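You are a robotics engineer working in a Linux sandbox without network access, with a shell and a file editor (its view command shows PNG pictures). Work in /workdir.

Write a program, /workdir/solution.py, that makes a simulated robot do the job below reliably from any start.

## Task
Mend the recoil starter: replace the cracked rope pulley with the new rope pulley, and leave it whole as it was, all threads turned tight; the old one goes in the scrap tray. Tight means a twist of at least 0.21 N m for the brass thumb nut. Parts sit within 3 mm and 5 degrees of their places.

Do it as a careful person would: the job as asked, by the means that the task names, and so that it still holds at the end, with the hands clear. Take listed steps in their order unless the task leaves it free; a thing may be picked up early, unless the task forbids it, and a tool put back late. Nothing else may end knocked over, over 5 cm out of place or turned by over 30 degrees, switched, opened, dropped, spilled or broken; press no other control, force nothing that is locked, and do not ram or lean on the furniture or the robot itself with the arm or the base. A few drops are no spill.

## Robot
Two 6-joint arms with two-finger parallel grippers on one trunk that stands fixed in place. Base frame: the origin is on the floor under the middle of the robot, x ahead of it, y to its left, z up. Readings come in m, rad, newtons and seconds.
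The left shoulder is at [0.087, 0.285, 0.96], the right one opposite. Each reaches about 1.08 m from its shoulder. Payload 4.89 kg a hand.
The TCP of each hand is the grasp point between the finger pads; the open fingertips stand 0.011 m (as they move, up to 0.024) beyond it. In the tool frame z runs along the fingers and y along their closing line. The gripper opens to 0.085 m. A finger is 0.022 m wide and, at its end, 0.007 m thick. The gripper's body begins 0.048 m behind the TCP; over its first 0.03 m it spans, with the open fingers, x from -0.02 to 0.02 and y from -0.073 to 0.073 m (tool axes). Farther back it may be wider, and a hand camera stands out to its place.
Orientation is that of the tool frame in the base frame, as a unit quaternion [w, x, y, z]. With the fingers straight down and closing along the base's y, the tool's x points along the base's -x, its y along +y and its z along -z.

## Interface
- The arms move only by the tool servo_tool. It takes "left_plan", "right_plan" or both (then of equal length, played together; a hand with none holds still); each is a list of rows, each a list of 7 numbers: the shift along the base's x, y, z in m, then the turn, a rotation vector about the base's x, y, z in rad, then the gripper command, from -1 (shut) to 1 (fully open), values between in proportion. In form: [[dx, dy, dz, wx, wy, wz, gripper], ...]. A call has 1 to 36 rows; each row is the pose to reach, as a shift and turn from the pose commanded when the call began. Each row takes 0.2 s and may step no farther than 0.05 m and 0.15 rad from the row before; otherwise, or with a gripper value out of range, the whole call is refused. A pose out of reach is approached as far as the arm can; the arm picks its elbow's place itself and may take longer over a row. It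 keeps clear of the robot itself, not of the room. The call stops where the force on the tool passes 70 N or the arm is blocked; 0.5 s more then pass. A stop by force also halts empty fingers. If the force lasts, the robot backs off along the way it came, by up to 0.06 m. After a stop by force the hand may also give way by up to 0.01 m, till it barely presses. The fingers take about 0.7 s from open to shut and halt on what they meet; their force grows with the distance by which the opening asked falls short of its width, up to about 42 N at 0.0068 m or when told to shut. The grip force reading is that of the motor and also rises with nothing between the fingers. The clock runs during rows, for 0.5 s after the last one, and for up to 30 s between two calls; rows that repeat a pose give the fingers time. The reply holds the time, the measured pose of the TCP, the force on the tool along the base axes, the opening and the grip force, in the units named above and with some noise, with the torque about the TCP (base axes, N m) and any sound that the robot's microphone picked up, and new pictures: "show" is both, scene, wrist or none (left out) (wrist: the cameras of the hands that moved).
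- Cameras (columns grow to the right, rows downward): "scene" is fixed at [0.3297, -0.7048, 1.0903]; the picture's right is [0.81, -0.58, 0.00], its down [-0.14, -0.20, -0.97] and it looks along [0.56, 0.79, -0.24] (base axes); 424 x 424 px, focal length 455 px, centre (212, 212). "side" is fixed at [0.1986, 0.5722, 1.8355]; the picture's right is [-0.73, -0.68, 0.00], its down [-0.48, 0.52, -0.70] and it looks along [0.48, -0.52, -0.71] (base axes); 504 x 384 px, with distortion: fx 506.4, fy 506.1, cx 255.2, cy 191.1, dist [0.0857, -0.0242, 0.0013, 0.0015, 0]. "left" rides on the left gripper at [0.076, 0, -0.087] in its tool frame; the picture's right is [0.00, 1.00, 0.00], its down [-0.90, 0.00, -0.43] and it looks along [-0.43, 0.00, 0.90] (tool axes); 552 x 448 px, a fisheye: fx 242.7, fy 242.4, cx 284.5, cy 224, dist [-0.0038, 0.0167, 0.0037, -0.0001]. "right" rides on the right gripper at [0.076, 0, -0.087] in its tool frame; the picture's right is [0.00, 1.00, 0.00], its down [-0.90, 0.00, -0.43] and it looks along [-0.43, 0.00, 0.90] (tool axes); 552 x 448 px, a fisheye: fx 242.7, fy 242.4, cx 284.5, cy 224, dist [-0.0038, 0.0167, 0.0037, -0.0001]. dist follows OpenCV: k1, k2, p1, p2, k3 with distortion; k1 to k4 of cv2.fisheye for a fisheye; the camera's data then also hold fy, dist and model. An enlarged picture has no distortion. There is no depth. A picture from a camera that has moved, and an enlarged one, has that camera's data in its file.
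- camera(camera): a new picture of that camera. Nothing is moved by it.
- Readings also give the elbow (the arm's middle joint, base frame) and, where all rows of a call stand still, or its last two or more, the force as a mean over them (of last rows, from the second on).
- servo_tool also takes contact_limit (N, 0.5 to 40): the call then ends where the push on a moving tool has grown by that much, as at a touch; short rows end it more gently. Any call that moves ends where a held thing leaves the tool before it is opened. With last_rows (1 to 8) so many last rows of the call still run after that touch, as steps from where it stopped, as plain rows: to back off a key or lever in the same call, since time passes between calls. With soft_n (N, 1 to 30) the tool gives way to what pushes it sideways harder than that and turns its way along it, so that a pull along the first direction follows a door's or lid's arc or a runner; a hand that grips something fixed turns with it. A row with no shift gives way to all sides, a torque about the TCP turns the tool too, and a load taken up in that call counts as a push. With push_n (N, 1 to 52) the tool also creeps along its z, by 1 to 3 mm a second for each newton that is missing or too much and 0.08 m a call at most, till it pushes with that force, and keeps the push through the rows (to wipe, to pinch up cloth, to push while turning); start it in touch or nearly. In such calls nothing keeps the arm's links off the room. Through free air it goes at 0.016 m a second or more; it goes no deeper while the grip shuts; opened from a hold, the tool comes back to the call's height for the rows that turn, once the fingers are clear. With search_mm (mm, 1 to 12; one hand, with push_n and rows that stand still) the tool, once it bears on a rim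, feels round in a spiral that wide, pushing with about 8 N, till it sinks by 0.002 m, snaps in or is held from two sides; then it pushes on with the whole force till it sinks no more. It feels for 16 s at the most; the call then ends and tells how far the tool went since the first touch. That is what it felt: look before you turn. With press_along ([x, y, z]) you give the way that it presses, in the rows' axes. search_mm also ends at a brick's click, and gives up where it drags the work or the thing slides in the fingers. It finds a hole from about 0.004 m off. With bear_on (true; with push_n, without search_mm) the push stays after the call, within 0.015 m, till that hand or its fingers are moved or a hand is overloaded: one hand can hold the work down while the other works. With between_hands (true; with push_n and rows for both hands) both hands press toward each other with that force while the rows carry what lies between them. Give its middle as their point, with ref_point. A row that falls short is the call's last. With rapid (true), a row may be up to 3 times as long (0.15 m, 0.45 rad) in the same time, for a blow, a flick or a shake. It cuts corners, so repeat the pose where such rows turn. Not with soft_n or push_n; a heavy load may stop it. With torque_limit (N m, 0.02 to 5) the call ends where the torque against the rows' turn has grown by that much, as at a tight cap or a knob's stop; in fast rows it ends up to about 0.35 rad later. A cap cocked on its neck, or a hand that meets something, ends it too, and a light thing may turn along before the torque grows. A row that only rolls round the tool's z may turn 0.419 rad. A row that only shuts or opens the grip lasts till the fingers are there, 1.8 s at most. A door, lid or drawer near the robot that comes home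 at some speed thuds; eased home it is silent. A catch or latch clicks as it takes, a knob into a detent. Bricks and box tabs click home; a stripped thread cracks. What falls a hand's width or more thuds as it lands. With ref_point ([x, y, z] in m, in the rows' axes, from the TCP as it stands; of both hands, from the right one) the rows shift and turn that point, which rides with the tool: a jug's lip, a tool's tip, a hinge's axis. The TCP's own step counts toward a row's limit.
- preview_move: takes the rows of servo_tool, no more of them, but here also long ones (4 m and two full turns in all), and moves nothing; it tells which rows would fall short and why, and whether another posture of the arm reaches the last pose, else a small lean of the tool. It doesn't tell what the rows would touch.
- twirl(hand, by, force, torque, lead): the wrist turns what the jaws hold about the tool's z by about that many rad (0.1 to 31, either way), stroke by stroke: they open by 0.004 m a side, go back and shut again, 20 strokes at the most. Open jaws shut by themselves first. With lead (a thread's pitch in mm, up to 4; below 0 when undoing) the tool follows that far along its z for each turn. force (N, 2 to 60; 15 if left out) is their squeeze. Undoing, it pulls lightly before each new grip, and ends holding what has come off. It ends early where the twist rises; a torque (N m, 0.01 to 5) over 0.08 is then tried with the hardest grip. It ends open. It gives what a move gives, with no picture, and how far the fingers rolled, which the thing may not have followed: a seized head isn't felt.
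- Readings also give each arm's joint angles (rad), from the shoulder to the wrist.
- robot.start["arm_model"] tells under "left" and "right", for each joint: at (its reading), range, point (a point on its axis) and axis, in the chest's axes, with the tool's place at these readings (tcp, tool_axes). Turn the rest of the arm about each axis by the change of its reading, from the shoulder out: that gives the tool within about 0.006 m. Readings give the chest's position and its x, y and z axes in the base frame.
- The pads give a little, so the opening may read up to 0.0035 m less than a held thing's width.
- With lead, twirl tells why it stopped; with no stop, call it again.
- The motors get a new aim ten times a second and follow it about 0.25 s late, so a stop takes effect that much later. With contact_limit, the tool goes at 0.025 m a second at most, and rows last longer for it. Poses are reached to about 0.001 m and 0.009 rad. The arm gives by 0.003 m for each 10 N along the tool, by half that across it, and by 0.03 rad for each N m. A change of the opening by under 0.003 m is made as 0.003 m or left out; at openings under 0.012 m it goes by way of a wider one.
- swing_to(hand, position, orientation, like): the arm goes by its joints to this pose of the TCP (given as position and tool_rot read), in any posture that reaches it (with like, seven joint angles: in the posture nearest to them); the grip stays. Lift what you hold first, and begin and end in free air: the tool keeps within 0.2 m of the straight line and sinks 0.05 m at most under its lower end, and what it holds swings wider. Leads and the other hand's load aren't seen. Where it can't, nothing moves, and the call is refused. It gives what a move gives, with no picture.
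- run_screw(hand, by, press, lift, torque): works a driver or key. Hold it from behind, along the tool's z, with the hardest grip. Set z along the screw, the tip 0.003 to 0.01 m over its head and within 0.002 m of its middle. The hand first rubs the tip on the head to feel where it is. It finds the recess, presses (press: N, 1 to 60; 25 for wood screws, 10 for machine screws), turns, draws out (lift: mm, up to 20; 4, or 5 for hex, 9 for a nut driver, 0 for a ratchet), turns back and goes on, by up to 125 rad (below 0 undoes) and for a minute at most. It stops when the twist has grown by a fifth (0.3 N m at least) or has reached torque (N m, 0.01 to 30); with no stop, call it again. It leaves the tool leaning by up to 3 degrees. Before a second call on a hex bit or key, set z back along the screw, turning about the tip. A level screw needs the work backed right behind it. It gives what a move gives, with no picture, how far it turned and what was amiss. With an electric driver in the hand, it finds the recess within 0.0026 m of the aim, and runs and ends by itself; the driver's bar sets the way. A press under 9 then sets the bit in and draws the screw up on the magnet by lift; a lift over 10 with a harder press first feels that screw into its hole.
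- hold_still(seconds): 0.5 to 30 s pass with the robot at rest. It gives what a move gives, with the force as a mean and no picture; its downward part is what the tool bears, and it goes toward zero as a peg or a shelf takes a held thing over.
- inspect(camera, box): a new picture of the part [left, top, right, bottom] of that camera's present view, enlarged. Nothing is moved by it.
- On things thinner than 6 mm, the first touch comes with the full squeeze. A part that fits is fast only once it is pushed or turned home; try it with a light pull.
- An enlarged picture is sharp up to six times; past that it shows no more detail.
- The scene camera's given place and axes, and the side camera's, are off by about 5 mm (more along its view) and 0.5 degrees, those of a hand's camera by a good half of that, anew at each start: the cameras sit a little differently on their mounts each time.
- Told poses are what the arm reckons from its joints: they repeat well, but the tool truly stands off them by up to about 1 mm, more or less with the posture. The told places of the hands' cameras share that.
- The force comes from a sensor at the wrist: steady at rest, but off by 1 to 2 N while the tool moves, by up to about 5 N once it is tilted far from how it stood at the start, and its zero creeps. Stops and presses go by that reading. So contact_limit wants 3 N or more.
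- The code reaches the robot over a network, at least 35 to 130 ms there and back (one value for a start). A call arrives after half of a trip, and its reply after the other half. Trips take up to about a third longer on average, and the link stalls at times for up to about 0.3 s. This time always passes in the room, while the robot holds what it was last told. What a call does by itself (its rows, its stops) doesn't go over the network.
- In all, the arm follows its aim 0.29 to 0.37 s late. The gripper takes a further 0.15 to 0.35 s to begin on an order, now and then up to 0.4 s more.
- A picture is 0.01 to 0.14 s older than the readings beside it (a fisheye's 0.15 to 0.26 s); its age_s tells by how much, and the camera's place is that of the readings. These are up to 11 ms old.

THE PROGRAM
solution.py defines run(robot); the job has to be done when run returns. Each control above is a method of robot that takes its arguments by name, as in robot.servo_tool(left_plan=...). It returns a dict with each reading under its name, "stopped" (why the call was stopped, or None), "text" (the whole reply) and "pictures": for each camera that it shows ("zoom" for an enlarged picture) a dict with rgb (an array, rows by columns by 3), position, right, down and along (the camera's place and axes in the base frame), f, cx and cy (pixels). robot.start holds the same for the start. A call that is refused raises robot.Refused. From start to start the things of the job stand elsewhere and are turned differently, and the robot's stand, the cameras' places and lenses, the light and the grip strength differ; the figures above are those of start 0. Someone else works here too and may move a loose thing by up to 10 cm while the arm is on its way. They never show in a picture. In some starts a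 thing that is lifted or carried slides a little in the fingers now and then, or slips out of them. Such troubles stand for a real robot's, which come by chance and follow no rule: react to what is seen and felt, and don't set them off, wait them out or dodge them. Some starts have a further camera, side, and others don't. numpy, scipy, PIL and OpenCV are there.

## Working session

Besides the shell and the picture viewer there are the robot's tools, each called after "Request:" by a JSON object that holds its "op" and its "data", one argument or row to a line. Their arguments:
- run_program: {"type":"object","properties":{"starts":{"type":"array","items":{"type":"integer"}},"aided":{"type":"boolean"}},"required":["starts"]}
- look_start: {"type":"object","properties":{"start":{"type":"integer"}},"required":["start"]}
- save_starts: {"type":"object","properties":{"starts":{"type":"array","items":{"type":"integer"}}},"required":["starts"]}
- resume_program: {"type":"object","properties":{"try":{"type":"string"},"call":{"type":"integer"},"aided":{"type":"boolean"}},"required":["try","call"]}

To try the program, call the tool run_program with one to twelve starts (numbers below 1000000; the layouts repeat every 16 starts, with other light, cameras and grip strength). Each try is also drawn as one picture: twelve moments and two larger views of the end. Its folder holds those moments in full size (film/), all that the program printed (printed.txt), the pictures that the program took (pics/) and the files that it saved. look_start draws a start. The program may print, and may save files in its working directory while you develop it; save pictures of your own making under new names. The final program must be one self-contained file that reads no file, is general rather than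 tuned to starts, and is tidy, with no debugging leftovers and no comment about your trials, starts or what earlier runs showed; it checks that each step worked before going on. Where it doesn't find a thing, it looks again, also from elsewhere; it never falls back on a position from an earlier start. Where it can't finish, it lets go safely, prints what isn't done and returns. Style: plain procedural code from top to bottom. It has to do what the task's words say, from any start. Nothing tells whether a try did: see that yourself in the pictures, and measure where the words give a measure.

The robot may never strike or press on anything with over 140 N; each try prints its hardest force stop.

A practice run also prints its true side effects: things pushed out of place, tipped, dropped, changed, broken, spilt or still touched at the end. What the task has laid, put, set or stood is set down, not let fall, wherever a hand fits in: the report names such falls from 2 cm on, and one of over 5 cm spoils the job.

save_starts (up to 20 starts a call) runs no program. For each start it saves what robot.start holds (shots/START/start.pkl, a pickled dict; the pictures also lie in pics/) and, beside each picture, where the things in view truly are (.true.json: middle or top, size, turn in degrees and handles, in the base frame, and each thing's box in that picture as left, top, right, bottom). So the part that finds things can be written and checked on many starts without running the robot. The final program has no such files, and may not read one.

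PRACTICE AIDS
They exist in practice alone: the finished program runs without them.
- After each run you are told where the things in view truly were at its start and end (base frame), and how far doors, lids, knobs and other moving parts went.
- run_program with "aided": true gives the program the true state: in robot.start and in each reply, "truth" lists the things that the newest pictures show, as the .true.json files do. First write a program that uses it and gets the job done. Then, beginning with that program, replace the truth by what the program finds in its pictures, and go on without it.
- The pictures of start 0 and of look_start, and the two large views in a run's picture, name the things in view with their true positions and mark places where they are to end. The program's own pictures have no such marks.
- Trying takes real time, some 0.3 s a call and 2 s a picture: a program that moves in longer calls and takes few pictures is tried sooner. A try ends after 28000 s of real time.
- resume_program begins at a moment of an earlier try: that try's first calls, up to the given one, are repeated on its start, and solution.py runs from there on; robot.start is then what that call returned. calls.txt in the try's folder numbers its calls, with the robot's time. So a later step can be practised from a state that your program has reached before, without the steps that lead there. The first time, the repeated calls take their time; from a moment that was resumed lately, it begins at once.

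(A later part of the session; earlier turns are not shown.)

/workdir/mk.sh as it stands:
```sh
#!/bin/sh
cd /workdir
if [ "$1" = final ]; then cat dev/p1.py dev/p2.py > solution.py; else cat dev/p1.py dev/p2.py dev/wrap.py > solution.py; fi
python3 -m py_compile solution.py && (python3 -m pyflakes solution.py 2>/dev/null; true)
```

```bash
cd /workdir && sed -n '431,$p' dev/p2.py; cat dev/wrap.py
```

```text
        entry = raised(goal, depth + 3 * MM)
        if hand.pose[2, 3] > entry[2, 3] + 5 * MM:
            move(hand, raised(goal, hand.pose[2, 3] - goal[2, 3]))
            sink(hand, entry, 5 * MM)
        move(hand, entry)
        if sink(hand, raised(goal, -3 * MM), 2 * MM, 5.0) < 4.5 * MM:
            return
        rise(hand, max(entry[2, 3] - hand.pose[2, 3], 2 * MM))
    raise Trouble("it does not go onto its pin")


def check_seated(thing, seat):
    off = inv(seat) @ thing.pose
    turned = abs(wrap(yaw_of(off), thing.shape.period)) if thing.shape.period else 0
    if norm(off[:3, 3]) > 2 * MM or max(tilt_of(off), turned) > 3.5 * DEG:
        raise Trouble("it does not sit on its seat")


# ---------------------------------------------------------------- the nut

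PITCH = 1.25 * MM
STROKE = 2 * WRIST_RANGE
TIGHT = 0.33           # N m aimed at
TIGHT_ENOUGH = 0.25


def regrip_nut(hand, nut, wrist, squeeze):
    """Let go of the threaded nut, turn the wrist back to this angle and take the nut again.
    Returns the twist that the sensor read while the fingers were free."""
    if hand.held:
        hand.held = None
        set_fingers(hand, 0.038)
    roll(hand, wrist - hand.wrist)
    position = grip_pose(hand, nut, 0)[:3, 3]
    move(hand, tool_pose(position, yaw_of(hand.pose)))
    zero = hand.twist
    close_on(hand, nut, squeeze)
    return zero


def holds_fast(hand):
    """Pull lightly to feel whether the held nut is on its thread."""
    start = hand.pose[2, 3]
    servo(hand, [[0, 0, min(k, 4) * MM, 0, 0, 0] for k in range(1, 7)], contact_limit=TOUCH + 1)
    return hand.pose[2, 3] - start < 2 * MM


def recentre(job, nut):
    nut.pose = upright((*job.starter.pose[:2, 3], nut.pose[2, 3]))


def unscrew(job, hand, nut):
    reach_for(hand, nut)
    for _ in range(12):
        recentre(job, nut)
        regrip_nut(hand, nut, -WRIST_RANGE, 8 * MM)
        roll(hand, STROKE, PITCH * STROKE / (2 * np.pi) + 0.7 * MM)
        if not holds_fast(hand):
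            nut.threaded = False
            return
    raise Trouble("it does not come off")


def run_down(hand):
    """One stroke down the thread; tells whether the nut has met its seat."""
    angle = -WRIST_RANGE - hand.wrist
    return roll(hand, angle, PITCH * angle / (2 * np.pi), torque_limit=0.1)


def start_thread(job, hand, nut):
    seat = fetch(job, nut, frame((0, 0, STUD_TOP)))
    check_hold(hand)
    middle = apply(hand.hold, np.array([0, 0, NUT.height / 2]))
    if norm(middle[:2]) > 1.5 * MM or tilt_of(nut.pose) > 2.5 * DEG:
        raise Trouble("it sits askew in the fingers")
    roll(hand, WRIST_RANGE - hand.wrist)
    goal = upright(seat[:3, 3], yaw_of(nut.pose)) @ inv(hand.hold)
    move(hand, raised(goal, 4 * MM))
    sink(hand, raised(goal, -4 * MM), 2 * MM)
    servo(hand, [[0, 0, -MM, 0, 0, 0]] * 2)
    run_down(hand)
    if not holds_fast(hand):
        raise Trouble("the thread did not catch")
    nut.threaded = True


def tighten(hand, nut):
    """Turn the seated nut in small steps till the twist is enough."""
    for _ in range(3):
        zero = regrip_nut(hand, nut, hand.wrist + (60 if hand.wrist < 0 else -60) * DEG, 1.0)
        most = 0.0
        for _ in range(25):
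            servo(hand, [[0, 0, 0, 0, 0, -0.03]] * 3)
            most = max(most, hand.twist - zero)
            if most > TIGHT:
                break
        if most > TIGHT_ENOUGH:
            return
    raise Trouble("it does not get tight")


# ---------------------------------------------------------------- the steps of the job

def survey(job):
    """Find the starter, measure it and the left camera, and find the tray and the new pulley."""
    left, starter = job.left, job.starter
    if not left.calibrated:
        starter.shape = STARTER
        search(left, starter, 0.3, levels=(0, 0.025, -0.025, 0.05, -0.05))
        calibrate(left, starter, lambda: tool_pose(starter.pose[:3, 3] + (0, 0, 0.13), 0), 0, STARTER.height)
        starter.shape, starter.pose = HOUSING, upright(starter.pose[:3, 3], wrap(yaw_of(starter.pose), np.pi))
    map_bench(job)
    for thing in (job.tray, job.new):
        thing.pose[2, 3] = starter.pose[2, 3]
        search(job.right, thing, 0.3)
    withdraw(job.right)


def find_mounted(job, thing):
    """Measure the starter, and with it the parts that have not been taken off yet."""
    if thing in job.mounted:
        find_from_above(job.left, job.starter)
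        for part in job.mounted:
            part.pose = job.starter.pose @ part.seat
        job.mounted.remove(thing)


def take_off(job, thing):
    find_mounted(job, thing)
    if thing is job.nut and thing.threaded:
        unscrew(job, job.left, thing)
    else:
        take(job.left, thing)
    park(job, job.left)


def scrap_old_pulley(job):
    old, tray, hand, other = job.old, job.tray, job.left, job.right
    find_mounted(job, old)
    if lean_for(hand, tray.pose) > max(0.35, lean_for(other, tray.pose)):
        hand, other = other, hand
    if lean_for(hand, old.pose) > 0.35 or (hand is job.right and apart(old.pose, job.starter.pose) < 0.1):
        hand_over(job, old, other, hand)
    withdraw(other)
    find_from_above(hand, tray)
    take(hand, old, lean_for(hand, tray.pose))
    carry(job, hand, carrying_pose(hand, tray.pose[:3, 3]))
    confirm(hand, tray, 0.012)
    floor = carrying_pose(hand, tray.pose[:3, 3] + (0, 0, TRAY_FLOOR))
    if not lower_onto(hand, floor, 5 * MM):
        raise Trouble("it does not reach the tray's floor")
    release(hand, floor[2, 3])
    confirm(hand, tray, 0.012)
    if apart(tray.pose, old.pose) > 0.025:
        raise Trouble("it is not in the tray")


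def fit_new_pulley(job):
    hand, new = job.left, job.new
    if lean_for(hand, new.pose) > 0:
        hand_over(job, new, job.right, hand)
    withdraw(job.right)
    seat = fetch(job, new, PULLEY_SEAT)
    slide_on(hand, seat, PLATE_SEAT[2, 3] - PULLEY_SEAT[2, 3])
    release(hand, seat[2, 3])
    check_seated(new, seat)


def fit_pawl(job, pawl):
    hand, new = job.left, job.new
    fetch(job, pawl, pawl.seat)
    new.pose = job.starter.pose @ PULLEY_SEAT
    confirm(hand, new, 5 * MM)
    seat = new.pose @ inv(PULLEY_SEAT) @ pawl.seat
    slide_on(hand, seat, 9 * MM)
    release(hand, seat[2, 3])
    check_seated(pawl, seat)


def fit_plate(job):
    hand = job.left
    seat = fetch(job, job.plate, PLATE_SEAT)
    slide_on(hand, seat, STUD_TOP - PLATE_SEAT[2, 3])
    release(hand, seat[2, 3])
    check_seated(job.plate, seat)


def fit_nut(job):
    hand, nut = job.left, job.nut
    if nut.threaded:
        reach_for(hand, nut)
    else:
        start_thread(job, hand, nut)
    seat = job.starter.pose @ NUT_SEAT
    for _ in range(12):
        recentre(job, nut)
        regrip_nut(hand, nut, WRIST_RANGE, 5.5 * MM)
        if run_down(hand) and nut.pose[2, 3] < seat[2, 3] + 1.5 * MM:
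            break
    else:
        raise Trouble("it does not run down to its seat")
    recentre(job, nut)
    tighten(hand, nut)
    release(hand, seat[2, 3])
    check_seated(nut, seat)


def free_hands(job):
    """Set down whatever a hand holds and get the hands up."""
    for hand in (job.left, job.right):
        if hand.held is job.nut and job.nut.threaded:
            hand.held = None
        for _ in range(3):
            try:
                if hand.held:
                    park(job, hand)
            except Trouble as trouble:
                print(f"While setting it down: {trouble}.")
        if hand.held:
            sink(hand, raised(hand.pose, -0.15), 5 * MM)
            hand.held = None
        if hand.pose[2, 3] < job.starter.pose[2, 3] + 0.125:
            set_fingers(hand, max(hand.width + 0.012, 0.04))
            rise(hand, job.starter.pose[2, 3] + 0.13 - hand.pose[2, 3])


def persist(job, name, step, *arguments):
    """Do a step, beginning it again after any trouble. Tells whether it got done."""
    for _ in range(6):
        try:
            step(job, *arguments)
            return True
        except (Trouble, job.robot.Refused) as trouble:
            print(f"{name}: {trouble}.")
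            free_hands(job)
    return False


def make_job(robot):
    job = SimpleNamespace(robot=robot, left=make_hand(robot, "left"), right=make_hand(robot, "right"),
                          obstacles=[])
    ahead = np.array([0.85, 0, 0.75])
    job.starter = make_thing("starter", STARTER, ahead + (0, 0.2, 0))
    job.tray = make_thing("scrap tray", TRAY, ahead + (0, -0.1, 0))
    job.new = make_thing("new pulley", NEW_PULLEY, ahead + (0, -0.15, 0))
    job.old = make_thing("cracked pulley", OLD_PULLEY, seat=PULLEY_SEAT)
    job.nut = make_thing("thumb nut", NUT, seat=NUT_SEAT)
    job.plate = make_thing("friction plate", PLATE, seat=PLATE_SEAT)
    job.pawls = [make_thing(f"{name} pawl", PAWL, seat=PULLEY_SEAT @ seat)
                 for name, seat in zip(("near", "far"), PAWL_SEATS)]
    job.mounted = [job.nut, job.plate, *job.pawls, job.old]
    job.parts = [job.new, *job.mounted]
    job.nut.threaded = True
    return job


def run(robot):
    job = make_job(robot)
    steps = [("find the parts", survey),
             *[(f"take off the {part.name}", take_off, part) for part in (job.nut, job.plate, *job.pawls)],
             ("lay the cracked pulley in the tray", scrap_old_pulley),
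             ("fit the new pulley", fit_new_pulley),
             *[(f"fit the {pawl.name}", fit_pawl, pawl) for pawl in job.pawls],
             ("fit the friction plate", fit_plate),
             ("fit and tighten the thumb nut", fit_nut)]
    while steps and persist(job, *steps[0]):
        steps.pop(0)
    for hand in (job.left, job.right):
        persist(job, "withdraw", lambda job: withdraw(hand))
    print("Not done: " + "; ".join(step[0] for step in steps) if steps else "The starter is mended.")


# ======================= development logging (not part of the final file)
import pickle as _pk, time as _time, traceback as _tb, os as _os
_LOG = open("log.txt", "w"); _S = dict(t=0, n=0, truth=None, depth=0, views=0); _VIEWS = []
def _p(*a):
    _LOG.write("%3d %6.1f %s" % (_S["n"], _S["t"], " " * _S["depth"]) + " ".join(map(str, a)) + "\n"); _LOG.flush()
def _show(T):
    return "None" if T is None else "(%.1f %.1f %.1f y%.1f t%.1f)" % (*(T[:3, 3] * 1000), yaw_of(T) / DEG, min(tilt_of(T), np.pi - tilt_of(T)) / DEG)
def _name(shape):
    return [k for k, v in globals().items() if v is shape][0]
_TN = dict(NUT="brass thumb nut", PLATE="friction plate", PAWL="pawl", OLD_PULLEY="cracked rope pulley", NEW_PULLEY="new rope pulley", TRAY="scrap tray", HOUSING="starter housing", STARTER="starter housing")
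class _Spy:
    def __init__(self, robot): self._r = robot
    def __getattr__(self, k):
        f = getattr(self._r, k)
        if k in ("start", "Refused"): return f
        def g(**kw):
            reply = f(**kw); _S["n"] += 1; _S["t"] = reply.get("time_s", _S["t"]); _S["reply"] = reply
            if reply.get("truth"): _S["truth"] = reply["truth"]
            return reply
        return g
_servo = servo
def servo(hand, rows, **limits):
    try: return _servo(hand, rows, **limits)
    finally:
        r = _S["reply"]
        _p(".", hand.name[0], _show(hand.pose), "w%.1f" % (hand.width * 1000), "F", r[hand.name + "_force"], "Tz", hand.twist, "j%.2f" % hand.wrist, limits or "", (r["stopped"] or "")[:110],
           [l for l in r["text"].split("\n") if "sound" in l or "heard" in l] or "")
_mv = make_view
def make_view(hand, picture):
    v = _mv(hand, picture); v.n = _S["n"]; v.truth = _S["truth"]; return v
_locate = locate
def locate(view, shape, guess, spread):
    pose = _locate(view, shape, guess, spread); name = _name(shape)
    tr = [t for t in view.truth or [] if t["name"] == _TN.get(name)]
    ref = guess if pose is None else pose
    tr = min(tr, key=lambda t: norm(np.array(t["centre"][:2]) - ref[:2, 3])) if tr else None
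    _p("locate", name, "guess", _show(guess), "->", _show(pose), "s%.2f" % (score(view, shape, pose) if pose is not None else 0),
       "true (%.0f %.0f %.0f y%.0f t%.0f)" % (tr["centre"][0] * 1000, tr["centre"][1] * 1000, tr["foot_top_z"][0] * 1000, tr["yaw"], tr["tilt"]) if tr else "")
    _VIEWS.append(dict(n=view.n, png=cv2.imencode(".png", view.lens["rgb"])[1], lens={k: v for k, v in view.lens.items() if k != "rgb"}, camera=view.camera, tool=view.tool, width=view.width,
                       held=view.held and (_name(view.held[0]), view.held[1]), shape=name, guess=guess, spread=spread, pose=pose, truth=tr))
    return pose
def _trace(name):
    f = globals()[name]
    def g(*a, **k):
        _p(">", name, *[getattr(x, "name", x if isinstance(x, str) else "") for x in a]); _S["depth"] += 1
        try: return f(*a, **k)
        except Trouble as e: _p("! TROUBLE", name, e); raise
        finally: _S["depth"] -= 1
    globals()[name] = g
for _n in "persist search calibrate map_bench reach_for close_on park release hand_over slide_on tighten start_thread carry free_hands lower_onto".split(): _trace(_n)
_run = run
def run(robot):
    try: _run(_Spy(robot))
    except Exception: _p(_tb.format_exc()); raise
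    finally: _pk.dump(_VIEWS, open("views.pkl", "wb"))
```

```bash
cd /workdir && ./mk.sh && cat tools/sum.sh tools/lg.sh && ls runs | tail -5
```

```text
#!/bin/sh
# summary of a run: troubles, sounds, weak or missing fits
for d in runs/$1_start*; do echo "== $d $(tail -1 $d/log.txt | cut -c1-11)"; grep "TROUBLE\|sound\|heard\|-> None\|Error" $d/log.txt | awk '{k=$1" "$3} k!=l {print} {l=k}' | sed 's/  */ /g' | cut -c1-${2:-170} | head -${3:-12}; done
#!/bin/sh
# lg.sh RUN START FROM TO
awk -v a=$3 -v b=$4 '$1>=a && $1<=b' runs/$1_start$2/log.txt | sed 's/stopped in row/STOP/; s/(\(left\|right\) hand): the force on the tool changed.*//; s/{.contact_limit.: /CL/; s/  */ /g; s/y-0.0/y0/g; s/, /,/g' | cut -c1-${5:-175}
019_start5
019_start6
019_start7
019_start8
019_start9
```

Request:
{"op": "run_program", "data": {
  "starts": [15,9,5,7,4,12,13,14],
  "aided": true
}}

```text
start 15: the program ran to its end; ended at 658 s after 390 calls; force stops 0; side effects: none; picture: runs/020_start15/film.png
truly, at the start (base frame, m): new rope pulley middle [0.954, -0.298, 0.766], turned -72.0 degrees; pawl middle [0.896, 0.154, 0.802], turned -152.0 degrees; friction plate middle [0.905, 0.14, 0.816], turned -90.0 degrees; brass thumb nut middle [0.905, 0.14, 0.83], turned -90.0 degrees; cracked rope pulley middle [0.905, 0.14, 0.786], turned -90.0 degrees; scrap top [0.969, -0.088, 0.75], turned 74.0 degrees
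truly, at the end (base frame, m): new rope pulley middle [0.906, 0.14, 0.786], turned -90.0 degrees; pawl middle [0.916, 0.125, 0.802], turned 28.0 degrees; pawl middle [0.897, 0.153, 0.802], turned -151.0 degrees; friction plate middle [0.905, 0.14, 0.816], turned -90.0 degrees; brass thumb nut middle [0.906, 0.14, 0.83], turned 31.0 degrees; cracked rope pulley middle [0.967, -0.088, 0.77], turned -106.0 degrees; scrap top [0.969, -0.088, 0.75], turned 74.0 degrees
The starter is mended.

start 9: the program ran to its end; ended at 618 s after 367 calls; force stops 0; side effects: none; picture: runs/020_start9/film.png
truly, at the start (base frame, m): new rope pulley middle [0.82, -0.293, 0.766], turned -119.0 degrees; pawl middle [0.864, 0.126, 0.802], turned 28.0 degrees; friction plate middle [0.855, 0.14, 0.816], turned -90.0 degrees; brass thumb nut middle [0.855, 0.14, 0.83], turned -90.0 degrees; cracked rope pulley middle [0.855, 0.14, 0.786], turned -90.0 degrees; scrap top [0.779, -0.093, 0.75], turned -99.0 degrees; scrap tray middle [0.779, -0.093, 0.759], turned -99.0 degrees; starter board middle [0.855, -0.06, 0.743], turned -90.0 degrees; starter housing middle [0.855, 0.14, 0.789], turned -90.0 degrees
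truly, at the end (base frame, m): new rope pulley middle [0.855, 0.141, 0.786], turned -90.0 degrees; pawl middle [0.865, 0.127, 0.802], turned 28.0 degrees; pawl middle [0.846, 0.155, 0.802], turned -153.0 degrees; friction plate middle [0.855, 0.141, 0.816], turned -90.0 degrees; brass thumb nut middle [0.855, 0.14, 0.83], turned 32.0 degrees; cracked rope pulley middle [0.78, -0.093, 0.77], turned -90.0 degrees; scrap top [0.779, -0.093, 0.75], turned -99.0 degrees
The starter is mended.

start 5: the program ran to its end; ended at 348 s after 204 calls; force stops 0; side effects: none; picture: runs/020_start5/film.png
truly, at the start (base frame, m): new rope pulley middle [0.959, -0.152, 0.766], turned -162.0 degrees; pawl middle [0.914, 0.226, 0.802], turned 28.0 degrees; pawl middle [0.896, 0.254, 0.802], turned -152.0 degrees; friction plate middle [0.905, 0.24, 0.816], turned -90.0 degrees; brass thumb nut middle [0.905, 0.24, 0.83], turned -90.0 degrees; cracked rope pulley middle [0.905, 0.24, 0.786], turned -90.0 degrees; scrap top [0.848, 0.048, 0.75], turned -12.0 degrees; scrap tray middle [0.848, 0.048, 0.759], turned -12.0 degrees; starter board middle [0.905, 0.04, 0.743], turned -90.0 degrees; starter housing middle [0.905, 0.24, 0.789], turned -90.0 degrees
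truly, at the end (base frame, m): new rope pulley middle [0.959, -0.152, 0.766], turned -162.0 degrees; pawl middle [0.793, 0.398, 0.745], turned -91.0 degrees; pawl middle [0.806, 0.286, 0.751], turned 166.0 degrees; friction plate middle [0.934, 0.41, 0.747], turned -90.0 degrees; brass thumb nut middle [0.865, 0.402, 0.747], turned -105.0 degrees; cracked rope pulley middle [0.906, 0.241, 0.786], turned -89.0 degrees; scrap top [0.848, 0.048, 0.75], turned -12.0 degrees
take off the near pawl: it slipped out of the fingers.
take off the far pawl: it is no longer between the fingers.
take off the far pawl: it is no longer between the fingers.
take off the far pawl: it is no longer between the fingers.
take off the far pawl: it is no longer between the fingers.
take off the far pawl: it is no longer between the fingers.
take off the far pawl: it is no longer between the fingers.
Not done: take off the far pawl; lay the cracked pulley in the tray; fit the new pulley; fit the near pawl; fit the far pawl; fit the friction plate; fit and tighten the thumb nut

start 7: the program ran to its end; ended at 666 s after 392 calls; force stops 0; side effects: none; picture: runs/020_start7/film.png
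truly, at the start (base frame, m): new rope pulley middle [0.924, -0.274, 0.766], turned 18.0 degrees; pawl middle [0.864, 0.176, 0.802], turned 28.0 degrees; pawl middle [0.846, 0.204, 0.802], turned -152.0 degrees; friction plate middle [0.855, 0.19, 0.816], turned -90.0 degrees; brass thumb nut middle [0.855, 0.19, 0.83], turned -90.0 degrees; cracked rope pulley middle [0.855, 0.19, 0.786], turned -90.0 degrees; scrap top [0.942, -0.035, 0.75], turned -90.0 degrees; starter housing middle [0.855, 0.19, 0.789], turned -90.0 degrees
truly, at the end (base frame, m): new rope pulley middle [0.856, 0.19, 0.786], turned 90.0 degrees; pawl middle [0.866, 0.176, 0.802], turned 28.0 degrees; pawl middle [0.847, 0.204, 0.802], turned -152.0 degrees; friction plate middle [0.856, 0.189, 0.816], turned -90.0 degrees; brass thumb nut middle [0.856, 0.19, 0.83], turned 35.0 degrees; cracked rope pulley middle [0.942, -0.035, 0.77], turned -105.0 degrees; scrap top [0.943, -0.035, 0.75], turned -90.0 degrees
The starter is mended.

start 4: the program ran to its end; ended at 649 s after 365 calls; force stops 0; side effects: none; picture: runs/020_start4/film.png
truly, at the start (base frame, m): new rope pulley middle [0.797, -0.198, 0.766], turned -176.0 degrees; pawl middle [0.864, 0.276, 0.802], turned 28.0 degrees; friction plate middle [0.855, 0.29, 0.816], turned -90.0 degrees; brass thumb nut middle [0.855, 0.29, 0.83], turned -90.0 degrees; cracked rope pulley middle [0.855, 0.29, 0.786], turned -90.0 degrees; scrap top [0.843, 0.038, 0.75], turned 120.0 degrees; starter housing middle [0.855, 0.29, 0.789], turned -90.0 degrees; scrap tray middle [0.843, 0.038, 0.759], turned 120.0 degrees; starter board middle [0.855, 0.09, 0.743], turned -90.0 degrees
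truly, at the end (base frame, m): new rope pulley middle [0.855, 0.291, 0.786], turned -90.0 degrees; pawl middle [0.865, 0.277, 0.802], turned 28.0 degrees; pawl middle [0.846, 0.305, 0.802], turned -152.0 degrees; friction plate middle [0.855, 0.291, 0.816], turned -90.0 degrees; brass thumb nut middle [0.855, 0.29, 0.83], turned 40.0 degrees; cracked rope pulley middle [0.842, 0.037, 0.77], turned -90.0 degrees; scrap top [0.843, 0.038, 0.75], turned 120.0 degrees
The starter is mended.

start 12: the program ran to its end; ended at 648 s after 372 calls; force stops 0; side effects: none; picture: runs/020_start12/film.png
truly, at the start (base frame, m): new rope pulley middle [0.775, -0.293, 0.766], turned 93.0 degrees; pawl middle [0.864, 0.126, 0.802], turned 28.0 degrees; pawl middle [0.846, 0.154, 0.802], turned -152.0 degrees; friction plate middle [0.855, 0.14, 0.816], turned -90.0 degrees; brass thumb nut middle [0.855, 0.14, 0.83], turned -90.0 degrees; cracked rope pulley middle [0.855, 0.14, 0.786], turned -90.0 degrees; scrap top [0.816, -0.094, 0.75], turned -126.0 degrees; scrap tray middle [0.816, -0.094, 0.759], turned -126.0 degrees; starter board middle [0.855, -0.06, 0.743], turned -90.0 degrees
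truly, at the end (base frame, m): new rope pulley middle [0.856, 0.141, 0.786], turned 90.0 degrees; pawl middle [0.865, 0.127, 0.802], turned 28.0 degrees; pawl middle [0.847, 0.155, 0.802], turned -153.0 degrees; friction plate middle [0.856, 0.141, 0.816], turned -91.0 degrees; brass thumb nut middle [0.856, 0.141, 0.83], turned 28.0 degrees; cracked rope pulley middle [0.816, -0.094, 0.77], turned -71.0 degrees; scrap top [0.816, -0.094, 0.75], turned -126.0 degrees
The starter is mended.

start 13: the program crashed; ended at 291 s after 169 calls; force stops 1, the hardest at 70 N; side effects: rs base was pushed out of place; rs worn is still touched; picture: runs/020_start13/film.png
truly, at the start (base frame, m): new rope pulley middle [0.798, -0.243, 0.766], turned -92.0 degrees; pawl middle [0.864, 0.176, 0.802], turned 28.0 degrees; pawl middle [0.846, 0.204, 0.802], turned -152.0 degrees; friction plate middle [0.855, 0.19, 0.816], turned -90.0 degrees; brass thumb nut middle [0.855, 0.19, 0.83], turned -90.0 degrees; cracked rope pulley middle [0.855, 0.19, 0.786], turned -90.0 degrees; scrap top [0.866, -0.008, 0.75], turned 99.0 degrees; starter housing middle [0.855, 0.19, 0.789], turned -90.0 degrees; starter board middle [0.855, -0.01, 0.743], turned -90.0 degrees; scrap tray middle [0.866, -0.008, 0.759], turned 99.0 degrees
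truly, at the end (base frame, m): new rope pulley middle [0.798, -0.243, 0.766], turned -92.0 degrees; pawl middle [0.779, 0.412, 0.745], turned -90.0 degrees; pawl middle [0.741, 0.348, 0.745], turned -90.0 degrees; friction plate middle [0.865, 0.392, 0.747], turned -85.0 degrees; brass thumb nut middle [0.807, 0.379, 0.747], turned -110.0 degrees; cracked rope pulley middle [0.851, 0.452, 0.785], turned -75.0 degrees; scrap top [0.866, -0.008, 0.75], turned 99.0 degrees; starter housing middle [0.848, 0.289, 0.787], turned -76.0 degrees; red tape gun middle [0.974, 0.415, 0.58], turned 0.0 degrees; tape gun board middle [0.975, 0.415, 0.548], turned -90.0 degrees; brown carton right bottom flap middle [0.925, 0.195, 0.549], turned to -0.0 degrees (shut 90.0, open 0.0); brown carton back bottom flap middle [0.96, 0.198, 0.556], turned to 0.0 degrees (shut 90.0, open 0.0); bronze bush middle [0.875, 0.386, 0.385], turned 180.0 degrees; bronze bush middle [0.815, 0.386, 0.385], turned 180.0 degrees; brown carton right wall middle [0.925, 0.11, 0.549], turned to 2.0 degrees (shut 90.0, open 0.0); brown carton back wall middle [0.96, 0.11, 0.556], turned to 178.0 degrees (shut 90.0, open 0.0)
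truly, parts that move: brown carton right bottom flap turns from 90 (shut) to 0 (open) degrees: -0 at the start, -0 to -0 on the way, -0 at the end; brown carton back bottom flap turns from 90 (shut) to 0 (open) degrees: 0 at the start, 0 to 0 on the way, 0 at the end; brown carton right wall turns from 90 (shut) to 0 (open) degrees: 2 at the start, 2 to 2 on the way, 2 at the end; brown carton back wall turns from 90 (shut) to 0 (open) degrees: 178 at the start, 178 to 178 on the way, 178 at the end; brown carton right top flap turns from 90 (shut) to 0 (open) degrees: -0 at the start, -0 to -0 on the way, -0 at the end; brown carton back top flap turns from 90 (shut) to 0 (open) degrees: 0 at the start, 0 to 0 on the way, 0 at the end
ows, **limits)
                ~~~~~~^^^^^^^^^^^^^^^^^^^^^^
  File "solution.py", line 435, in servo
    reply = read(hand, hand.robot.servo_tool(**{hand.name + "_plan": plan}, **limits))
                       ~~~~~~~~~~~~~~~~~~~~~^^^^^^^^^^^^^^^^^^^^^^^^^^^^^^^^^^^^^^^^^
  File "solution.py", line 1090, in g
    reply = f(**kw); _S["n"] += 1; _S["t"] = reply.get("time_s", _S["t"]); _S["reply"] = reply
    return self._answer()
           ~~~~~~~~~~~~^^
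Refused: row 1 steps farther than a row can; nothing moved

During handling of the above exception, another exception occurred:

Traceback (most recent call last):
  File "solution.py", line 1126, in run
    try: _run(_Spy(robot))
         ~~~~^^^^^^^^^^^^^
  File "solution.py", line 1067, in run
    while steps and persist(job, *steps[0]):
                    ~~~~~~~^^^^^^^^^^^^^^^^
  File "solution.py", line 1119, in g
    try: return f(*a, **k)
                ~^^^^^^^^^
  File "solution.py", line 1036, in persist
    free_hands(job)
    ~~~~~~~~~~^^^^^
  File "solution.py", line 1119, in g
    try: return f(*a, **k)
                ~^^^^^^^^^
  File "solution.py", line 1017, in free_hands
    park(job, hand)
    ~~~~^^^^^^^^^^^
  File "solution.py", line 1119, in g
    try: return f(*a, **k)
                ~^^^^^^^^^
  File "solution.py", line 765, in park
    if not lower_onto(hand, spot, 4 * MM):
           ~~~~~~~~~~^^^^^^^^^^^^^^^^^^^^
  File "solution.py", line 1119, in g
    try: return f(*a, **k)
                ~^^^^^^^^^
  File "solution.py", line 745, in lower_onto
    sink(hand, raised(goal, slack + 4 * MM), 5 * MM)
    ~~~~^^^^^^^^^^^^^^^^^^^^^^^^^^^^^^^^^^^^^^^^^^^^
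  File "solution.py", line 489, in sink
    servo(hand, rows, contact_limit=push)
    ~~~~~^^^^^^^^^^^^^^^^^^^^^^^^^^^^^^^^
  File "solution.py", line 1099, in servo
    _p(".", hand.name[0], _show(hand.pose), "w%.1f" % (hand.width * 1000), "F", r[hand.name + "_force"], "Tz", hand.twist, "j%.2f" % hand.wrist, limits or "", (r["stopped"] or "")[:110],
                                                                                ~^^^^^^^^^^^^^^^^^^^^^^
KeyError: 'left_force'

start 14: the program ran to its end; ended at 657 s after 369 calls; force stops 0; side effects: none; picture: runs/020_start14/film.png
truly, at the start (base frame, m): new rope pulley middle [0.955, -0.165, 0.766], turned 108.0 degrees; pawl middle [0.914, 0.226, 0.802], turned 28.0 degrees; friction plate middle [0.905, 0.24, 0.816], turned -90.0 degrees; brass thumb nut middle [0.905, 0.24, 0.83], turned -90.0 degrees; cracked rope pulley middle [0.905, 0.24, 0.786], turned -90.0 degrees; scrap top [0.849, 0.009, 0.75], turned -81.0 degrees
truly, at the end (base frame, m): new rope pulley middle [0.907, 0.24, 0.786], turned 91.0 degrees; pawl middle [0.916, 0.226, 0.802], turned 28.0 degrees; pawl middle [0.898, 0.253, 0.802], turned -151.0 degrees; friction plate middle [0.907, 0.24, 0.816], turned -90.0 degrees; brass thumb nut middle [0.906, 0.24, 0.83], turned 0.0 degrees; cracked rope pulley middle [0.851, 0.009, 0.77], turned -90.0 degrees; scrap top [0.85, 0.009, 0.75], turned -81.0 degrees
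The starter is mended.
```

```bash
cd /workdir && tools/lg.sh 020 13 138 170 200; echo; tools/sum.sh 020 150 8
```

```text
138 241.8 . l (864.5 174.7 863.5 y-0.1 t0.3) w32.8 F [0.6,0.7,0.1] Tz 0.0 j0.13 
139 245.7 . l (778.8 411.2 789.7 y-0.2 t0.1) w32.8 F [0.4,0.1,0.6] Tz 0.0 j-0.18 
139 245.7 > lower_onto left 
140 245.7 locate PAWL guess (778.9 411.4 763.6 y-90.4 t0.1) -> (779.1 410.4 763.6 y-90.3 t0.1) s0.76 true (779 411 764 y-90 t0)
141 248.0 . l (778.4 411.6 773.2 y-0.2 t0.1) w32.8 F [0.0,0.7,0.7] Tz 0.02 j-0.18 CL3.0} 
142 249.8 . l (778.6 411.9 765.5 y-0.2 t0.1) w32.8 F [0.3,0.3,1.3] Tz 0.01 j-0.18 CL3.0} STOP 6 
142 249.8 > release left 
143 251.4 . l (778.5 411.9 765.5 y-0.2 t0.1) w44.5 F [0.0,0.4,0.7] Tz 0.01 j-0.18 
144 253.1 . l (778.4 411.6 825.3 y-0.2 t0.1) w44.5 F [-0.1,0.3,-0.8] Tz -0.01 j-0.18 
145 253.1 locate PAWL guess (778.9 411.1 739.2 y-90.3 t0.0) -> (778.8 411.1 739.2 y-89.7 t0.0) s0.89 true (779 412 740 y-90 t0)
145 253.1 > persist lay the cracked pulley in the tray 
146 255.1 . l (778.6 411.6 890.4 y-0.2 t0.1) w44.5 F [-0.2,0.1,-0.5] Tz 0.0 j-0.18 
147 257.6 . l (856.2 188.5 890.3 y0.2 t0.1) w44.5 F [-0.4,1.3,0.6] Tz 0.02 j0.12 
148 257.6 locate HOUSING guess (855.8 188.6 745.2 y0.2 t0.0) -> (855.4 189.0 745.2 y0.7 t0.0) s0.92 true (855 189 746 y-90 t0)
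149 260.3 . l (866.8 -6.3 890.2 y-27.5 t1.6) w44.5 F [0.0,0.0,0.6] Tz 0.01 j-0.14 
150 260.3 locate TRAY guess (866.8 -5.8 745.2 y-81.1 t0.0) -> (865.5 -8.7 745.2 y-80.8 t0.0) s0.92 true (866 -9 746 y99 t0)
150 260.3 > reach_for left cracked pulley 
151 262.1 . l (866.9 -5.9 890.4 y-27.5 t1.6) w80.3 F [-0.2,0.3,0.7] Tz 0.01 j-0.14 
152 264.5 . l (854.7 189.2 864.2 y-16.3 t2.1) w80.3 F [-0.6,-0.1,0.5] Tz 0.01 j-0.17 
153 264.5 locate OLD_PULLEY guess (855.4 189.0 765.2 y0.7 t0.0) -> (855.5 188.9 765.2 y0.0 t0.0) s0.77 true (855 189 766 y-90 t0)
154 266.1 . l (854.7 188.9 849.1 y-16.3 t2.1) w80.3 F [-0.6,0.9,0.6] Tz 0.02 j-0.17 
155 269.0 . l (855.4 189.5 804.2 y-16.3 t2.1) w80.3 F [0.2,0.1,1.1] Tz 0.0 j-0.17 CL3.0} 
156 269.0 locate OLD_PULLEY guess (855.5 188.9 765.2 y0.0 t0.0) -> (855.5 188.3 765.2 y0.1 t0.0) s0.74 true (855 189 766 y-90 t0)
157 270.7 . l (854.8 188.7 804.4 y-16.3 t2.1) w80.3 F [0.4,0.2,0.9] Tz 0.0 j-0.17 
157 270.7 > close_on left cracked pulley
158 273.2 . l (854.9 188.8 804.5 y-16.0 t2.1) w56.0 F [0.1,0.5,0.9] Tz 0.01 j-0.16 
158 273.2 > carry left 
159 274.9 . l (855.1 188.7 876.1 y-16.0 t2.1) w56.0 F [0.4,1.1,-0.5] Tz -0.03 j-0.16 
160 278.3 . l (865.0 -8.6 816.4 y0.0 t2.0) w56.0 F [0.2,0.8,-0.4] Tz 0.0 j0.35 
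161 278.3 locate TRAY guess (865.5 -8.7 745.2 y-80.8 t0.0) -> (864.9 -9.2 745.2 y-81.0 t0.0) s0.91 true (866 -9 746 y99 t0)
161 278.3 > lower_onto left 
162 278.3 locate OLD_PULLEY guess (865.7 -8.8 777.1 y16.1 t0.1) -> (865.5 -8.7 777.1 y15.9 t0.1) s0.86 true (865 -8 778 y-74 t0)
163 280.8 . l (864.7 -9.3 797.6 y0.0 t2.0) w56.0 F [-0.5,0.2,-0.1] Tz 0.02 j0.35 CL3.0} 
164 282.4 . l (864.4 -9.3 794.0 y0.0 t2.0) w56.0 F [0.0,0.7,0.8] Tz 0.02 j0.35 CL3.0} STOP 5 
164 282.4 > free_hands 
164 282.4 > park left
164 282.4 > carry left 
165 283.8 . l (864.2 -9.1 816.1 y0.0 t2.0) w56.0 F [-0.4,0.2,-1.3] Tz -0.01 j0.35 
166 287.8 . l (856.7 290.2 863.9 y0 t2.0) w56.0 F [-1.9,-0.9,0.0] Tz -0.01 j-0.01 STOP 18 (left hand): the force on the tool passed its limit at 70 N (the readings are from after the 
166 287.8 ! TROUBLE carry the left hand cannot get there
166 287.8 ! TROUBLE park the left hand cannot get there
166 287.8 > park left
166 287.8 > carry left 
167 290.8 . l (851.1 451.7 802.3 y0.0 t2.3) w56.0 F [0.4,-0.6,0.2] Tz 0.02 j-0.21 
167 290.8 > lower_onto left 
168 290.8 locate OLD_PULLEY guess (851.9 451.5 763.0 y15.9 t0.3) -> (847.3 450.8 764.4 y14.7 t11.2) s0.80 true (851 452 753 y-75 t11)
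168 290.8 Traceback (most recent call last):

== runs/020_start12 372  647.5 
== runs/020_start13 
166 287.8 ! TROUBLE carry the left hand cannot get there
KeyError: 'left_force'
== runs/020_start14 369  657.4 
== runs/020_start15 390  657.8 
== runs/020_start4 365  648.7 
== runs/020_start5 204  347.9 
119 217.5 ! TROUBLE carry it slipped out of the fingers
124 223.4 locate PAWL guess (897.0 255.4 837.8 y-151.9 t0.0) -> None s0.00 true (915 226 797 y28 t0)
151 267.5 locate PAWL guess (915.6 227.4 797.8 y28.5 t0.0) -> None s0.00 true (806 286 744 y166 t90)
160 282.5 locate PAWL guess (817.3 257.2 814.0 y74.4 t14.6) -> None s0.00 true (806 286 744 y166 t90)
160 282.5 ! TROUBLE reach_for it is no longer between the fingers
168 294.0 locate PAWL guess (811.4 258.5 824.2 y70.4 t23.6) -> None s0.00 true (806 286 744 y166 t90)
168 294.0 ! TROUBLE reach_for it is no longer between the fingers
176 305.5 locate PAWL guess (809.9 259.2 827.1 y70.1 t28.1) -> None s0.00 true (806 286 744 y166 t90)
== runs/020_start7 392  665.8 
== runs/020_start9 367  617.7 
```

View /workdir/runs/020_start13/film.png

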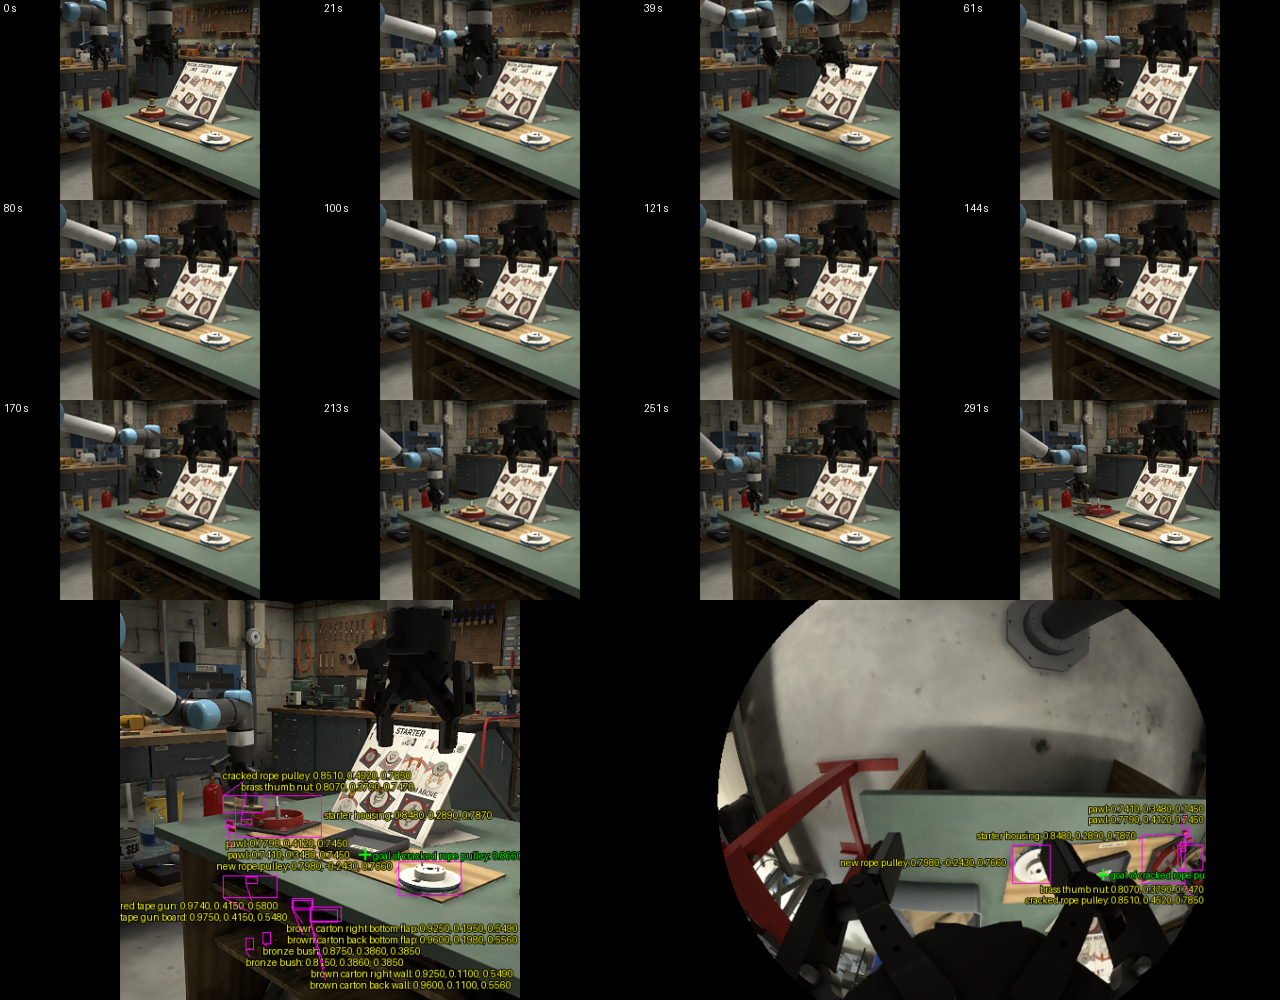

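```bash
cd /workdir && for s in 15 9 7 4 12 14; do echo "== $s"; grep -A8 "locate TRAY" runs/020_start$s/log.txt | grep -A5 "lower_onto" | head -6 | sed 's/stopped in row/STOP/; s/(\(left\|right\) hand): the force on the tool changed.*//; s/{.contact_limit.: /CL/; s/  */ /g' | cut -c1-170; done; tools/lg.sh 020 5 108 132 190
```

```text
== 15
202 344.9 > lower_onto right 
203 344.9 locate OLD_PULLEY guess (967.3 -87.0 778.2 y-16.1 t0.3) -> (966.7 -86.8 778.2 y-16.4 t0.3) s0.72 true (967 -87 777 y-106 t0)
204 347.3 . r (962.7 -89.6 800.3 y20.3 t16.8) w57.7 F [0.5, -0.6, -1.5] Tz 0.04 j0.15 CL3.0} 
205 349.2 . r (962.8 -89.9 791.7 y20.7 t16.8) w57.7 F [0.4, -0.5, 0.0] Tz 0.07 j0.15 CL3.0} STOP 7 
205 349.2 > release right 
206 350.7 . r (962.7 -89.9 791.7 y20.7 t16.8) w80.8 F [0.3, -0.8, -0.3] Tz 0.06 j0.15 
== 9
163 282.8 > lower_onto left 
164 282.8 locate OLD_PULLEY guess (779.3 -92.0 777.0 y-0.1 t0.0) -> (779.5 -92.0 777.0 y-0.1 t0.0) s0.82 true (779 -93 778 y-90 t0)
165 285.3 . l (780.5 -92.9 797.2 y0.1 t0.2) w58.0 F [-0.4, -0.4, -0.6] Tz 0.0 j0.47 CL3.0} 
166 287.4 . l (780.6 -92.6 787.7 y0.1 t0.2) w58.0 F [-1.3, 0.5, 3.4] Tz 0.02 j0.47 CL3.0} STOP 8 
166 287.4 > release left 
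167 288.9 . l (780.6 -92.6 787.7 y0.1 t0.2) w80.0 F [-0.3, -0.1, 0.5] Tz 0.01 j0.47 
== 7
202 346.4 > lower_onto right 
203 346.4 locate OLD_PULLEY guess (938.0 -36.6 778.3 y-15.4 t0.1) -> (937.8 -35.9 778.3 y-15.7 t0.1) s0.76 true (938 -35 779 y-106 t0)
204 348.9 . r (938.4 -38.0 800.6 y24.0 t14.1) w57.2 F [-0.7, -0.2, -0.1] Tz 0.0 j0.15 CL3.0} 
205 351.1 . r (938.6 -38.1 790.6 y24.0 t14.5) w57.2 F [-0.6, 0.1, 2.0] Tz -0.02 j0.15 CL3.0} STOP 8 
205 351.1 > release right 
206 352.7 . r (938.6 -38.1 790.6 y24.0 t14.5) w80.4 F [-0.4, 0.3, 1.4] Tz -0.02 j0.15 
== 4
162 294.3 > lower_onto left 
163 294.3 locate OLD_PULLEY guess (841.9 38.3 778.0 y-0.1 t0.1) -> (842.3 38.7 778.0 y0.2 t0.1) s0.87 true (842 38 778 y-90 t0)
164 296.9 . l (842.6 37.2 798.4 y-0.1 t0.1) w58.0 F [0.3, 0.3, -2.0] Tz -0.01 j0.30 CL3.0} 
165 299.0 . l (842.6 37.4 789.3 y-0.1 t0.1) w58.0 F [0.5, -0.2, -0.5] Tz 0.0 j0.30 CL3.0} STOP 7 
165 299.0 > release left 
166 300.6 . l (842.6 37.4 789.2 y-0.1 t0.1) w80.0 F [0.4, 0.1, -0.1] Tz -0.02 j0.30 
== 12
161 290.9 > lower_onto left 
162 290.9 locate OLD_PULLEY guess (812.4 -92.9 777.5 y19.0 t0.2) -> (812.5 -92.9 777.5 y19.1 t0.2) s0.86 true (813 -92 778 y-71 t0)
163 293.6 . l (814.2 -95.0 797.5 y-0.1 t1.8) w57.0 F [-0.4, 0.5, -1.3] Tz 0.04 j0.45 CL3.0} 
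164 295.7 . l (814.5 -95.1 788.3 y-0.1 t1.6) w57.0 F [-0.4, 0.8, 0.3] Tz 0.06 j0.45 CL3.0} STOP 8 
164 295.7 > release left 
165 297.5 . l (814.5 -95.2 788.3 y-0.1 t1.6) w79.9 F [-0.1, 0.5, 0.1] Tz 0.07 j0.45 
== 14
162 295.3 > lower_onto left 
163 295.3 locate OLD_PULLEY guess (848.8 8.4 776.9 y-0.0 t0.2) -> (849.3 8.5 776.9 y0.1 t0.2) s0.85 true (848 8 777 y-90 t0)
164 298.0 . l (851.3 9.3 797.5 y0.1 t0.4) w58.1 F [0.3, 0.6, -0.7] Tz 0.01 j0.33 CL3.0} 
165 300.2 . l (851.6 9.2 788.2 y-0.3 t0.0) w58.1 F [-0.1, 0.0, 0.8] Tz 0.01 j0.32 CL3.0} STOP 8 
165 300.2 > release left 
166 301.8 . l (851.6 9.2 788.2 y-0.3 t0.1) w80.1 F [-0.1, 0.1, 0.5] Tz 0.0 j0.32 
108 200.0 . l (934.1 409.8 891.8 y0 t0.3) w42.1 F [-0.1,0.5,0.2] Tz 0.0 j-0.14 
109 202.2 . l (905.9 241.1 891.7 y0 t0.5) w42.1 F [-0.4,0.1,0.4] Tz 0.01 j0.05 
110 202.2 locate HOUSING guess (906.0 241.3 746.8 y0.3 t0.0) -> (906.2 241.5 746.8 y-0.2 t0.0) s0.91 true (905 240 746 y-90 t0)
110 202.2 > reach_for left near pawl 
111 204.3 . l (906.0 241.3 891.7 y0 t0.5) w45.2 F [-0.4,-0.1,0.6] Tz 0.02 j0.05 
112 207.1 . l (896.8 255.7 883.7 y-62.1 t0.3) w45.2 F [0.6,-0.1,0.4] Tz 0.01 j-1.05 
113 207.1 locate PAWL guess (897.0 255.6 797.8 y-152.2 t0.0) -> (896.6 255.2 797.8 y-151.8 t0.0) s0.95 true (896 254 797 y-152 t0)
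114 209.1 . l (896.4 254.6 868.9 y-62.1 t0.3) w45.2 F [0.0,0.2,0.4] Tz 0.02 j-1.05 
115 212.3 . l (896.9 255.3 823.8 y-62.1 t0.3) w45.2 F [-0.4,0.1,0.8] Tz 0.01 j-1.05 CL3.0} 
116 212.3 locate PAWL guess (896.6 255.2 797.8 y-151.8 t0.0) -> (896.7 255.2 797.8 y-151.9 t0.0) s0.85 true (896 254 797 y-152 t0)
117 213.9 . l (896.9 255.3 823.9 y-62.1 t0.3) w45.2 F [-0.6,0.2,0.6] Tz 0.02 j-1.05 
117 213.9 > close_on left near pawl
118 216.3 . l (896.8 255.2 824.1 y-61.8 t0.1) w32.8 F [0.3,0.0,0.8] Tz 0.01 j-1.04 
118 216.3 > park left
118 216.3 > carry left 
119 217.5 . l (897.1 255.4 864.1 y-61.8 t0.1) w21.6 F [0.0,0.2,0.0] Tz -0.01 j-1.04 STOP 4 (left hand): the held thing left the tool; the commanded pose is now the measured one 
119 217.5 ! TROUBLE carry it slipped out of the fingers
119 217.5 ! TROUBLE park it slipped out of the fingers
119 217.5 > free_hands 
120 218.8 . l (897.0 255.3 864.6 y-61.8 t0.3) w39.5 F [0.1,0.4,-0.1] Tz 0.0 j-1.04 
121 220.2 . l (896.7 255.2 876.8 y-61.8 t0.3) w39.5 F [0.0,0.0,0.2] Tz 0.0 j-1.04 
121 220.2 > reach_for left near pawl 
122 221.9 . l (896.7 255.2 876.8 y-61.8 t0.3) w43.7 F [-0.2,0.4,0.3] Tz 0.0 j-1.04 
123 223.4 . l (896.5 255.1 923.5 y-61.8 t0.3) w43.7 F [0.1,0.8,0.0] Tz 0.0 j-1.04 
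124 223.4 locate PAWL guess (897.0 255.4 837.8 y-151.9 t0.0) -> None s0.00 true (915 226 797 y28 t0)
124 223.4 > search left near pawl 
125 226.1 . l (896.6 254.8 1003.5 y-61.8 t0.3) w43.7 F [0.0,0.1,0.5] Tz 0.0 j-1.04 
126 228.9 . l (816.8 255.9 1088.0 y0.1 t11.3) w43.7 F [0.3,0.3,0.2] Tz -0.01 j0.04 
127 228.9 locate PAWL guess (897.0 255.4 837.8 y-151.9 t0.0) -> (914.6 227.8 799.6 y28.4 t0.0) s0.84 true (915 226 797 y28 t0)
128 231.9 . l (816.8 256.1 1088.2 y118.7 t11.2) w43.7 F [0.3,0.8,0.4] Tz -0.03 j2.10 
129 234.5 . l (914.2 227.8 885.2 y118.2 t0.3) w43.7 F [0.0,0.5,1.0] Tz 0.01 j2.13 
130 234.5 locate PAWL guess (914.6 227.8 799.6 y28.4 t0.0) -> (916.0 226.8 799.6 y27.9 t0.0) s0.94 true (915 226 797 y28 t0)
131 236.5 . l (916.1 226.5 870.7 y118.2 t0.3) w43.7 F [-0.3,0.4,0.9] Tz 0.01 j2.13 
132 239.6 . l (916.5 227.0 825.6 y117.7 t0.3) w43.7 F [0.0,-0.1,1.0] Tz 0.03 j2.12 CL3.0} 
```

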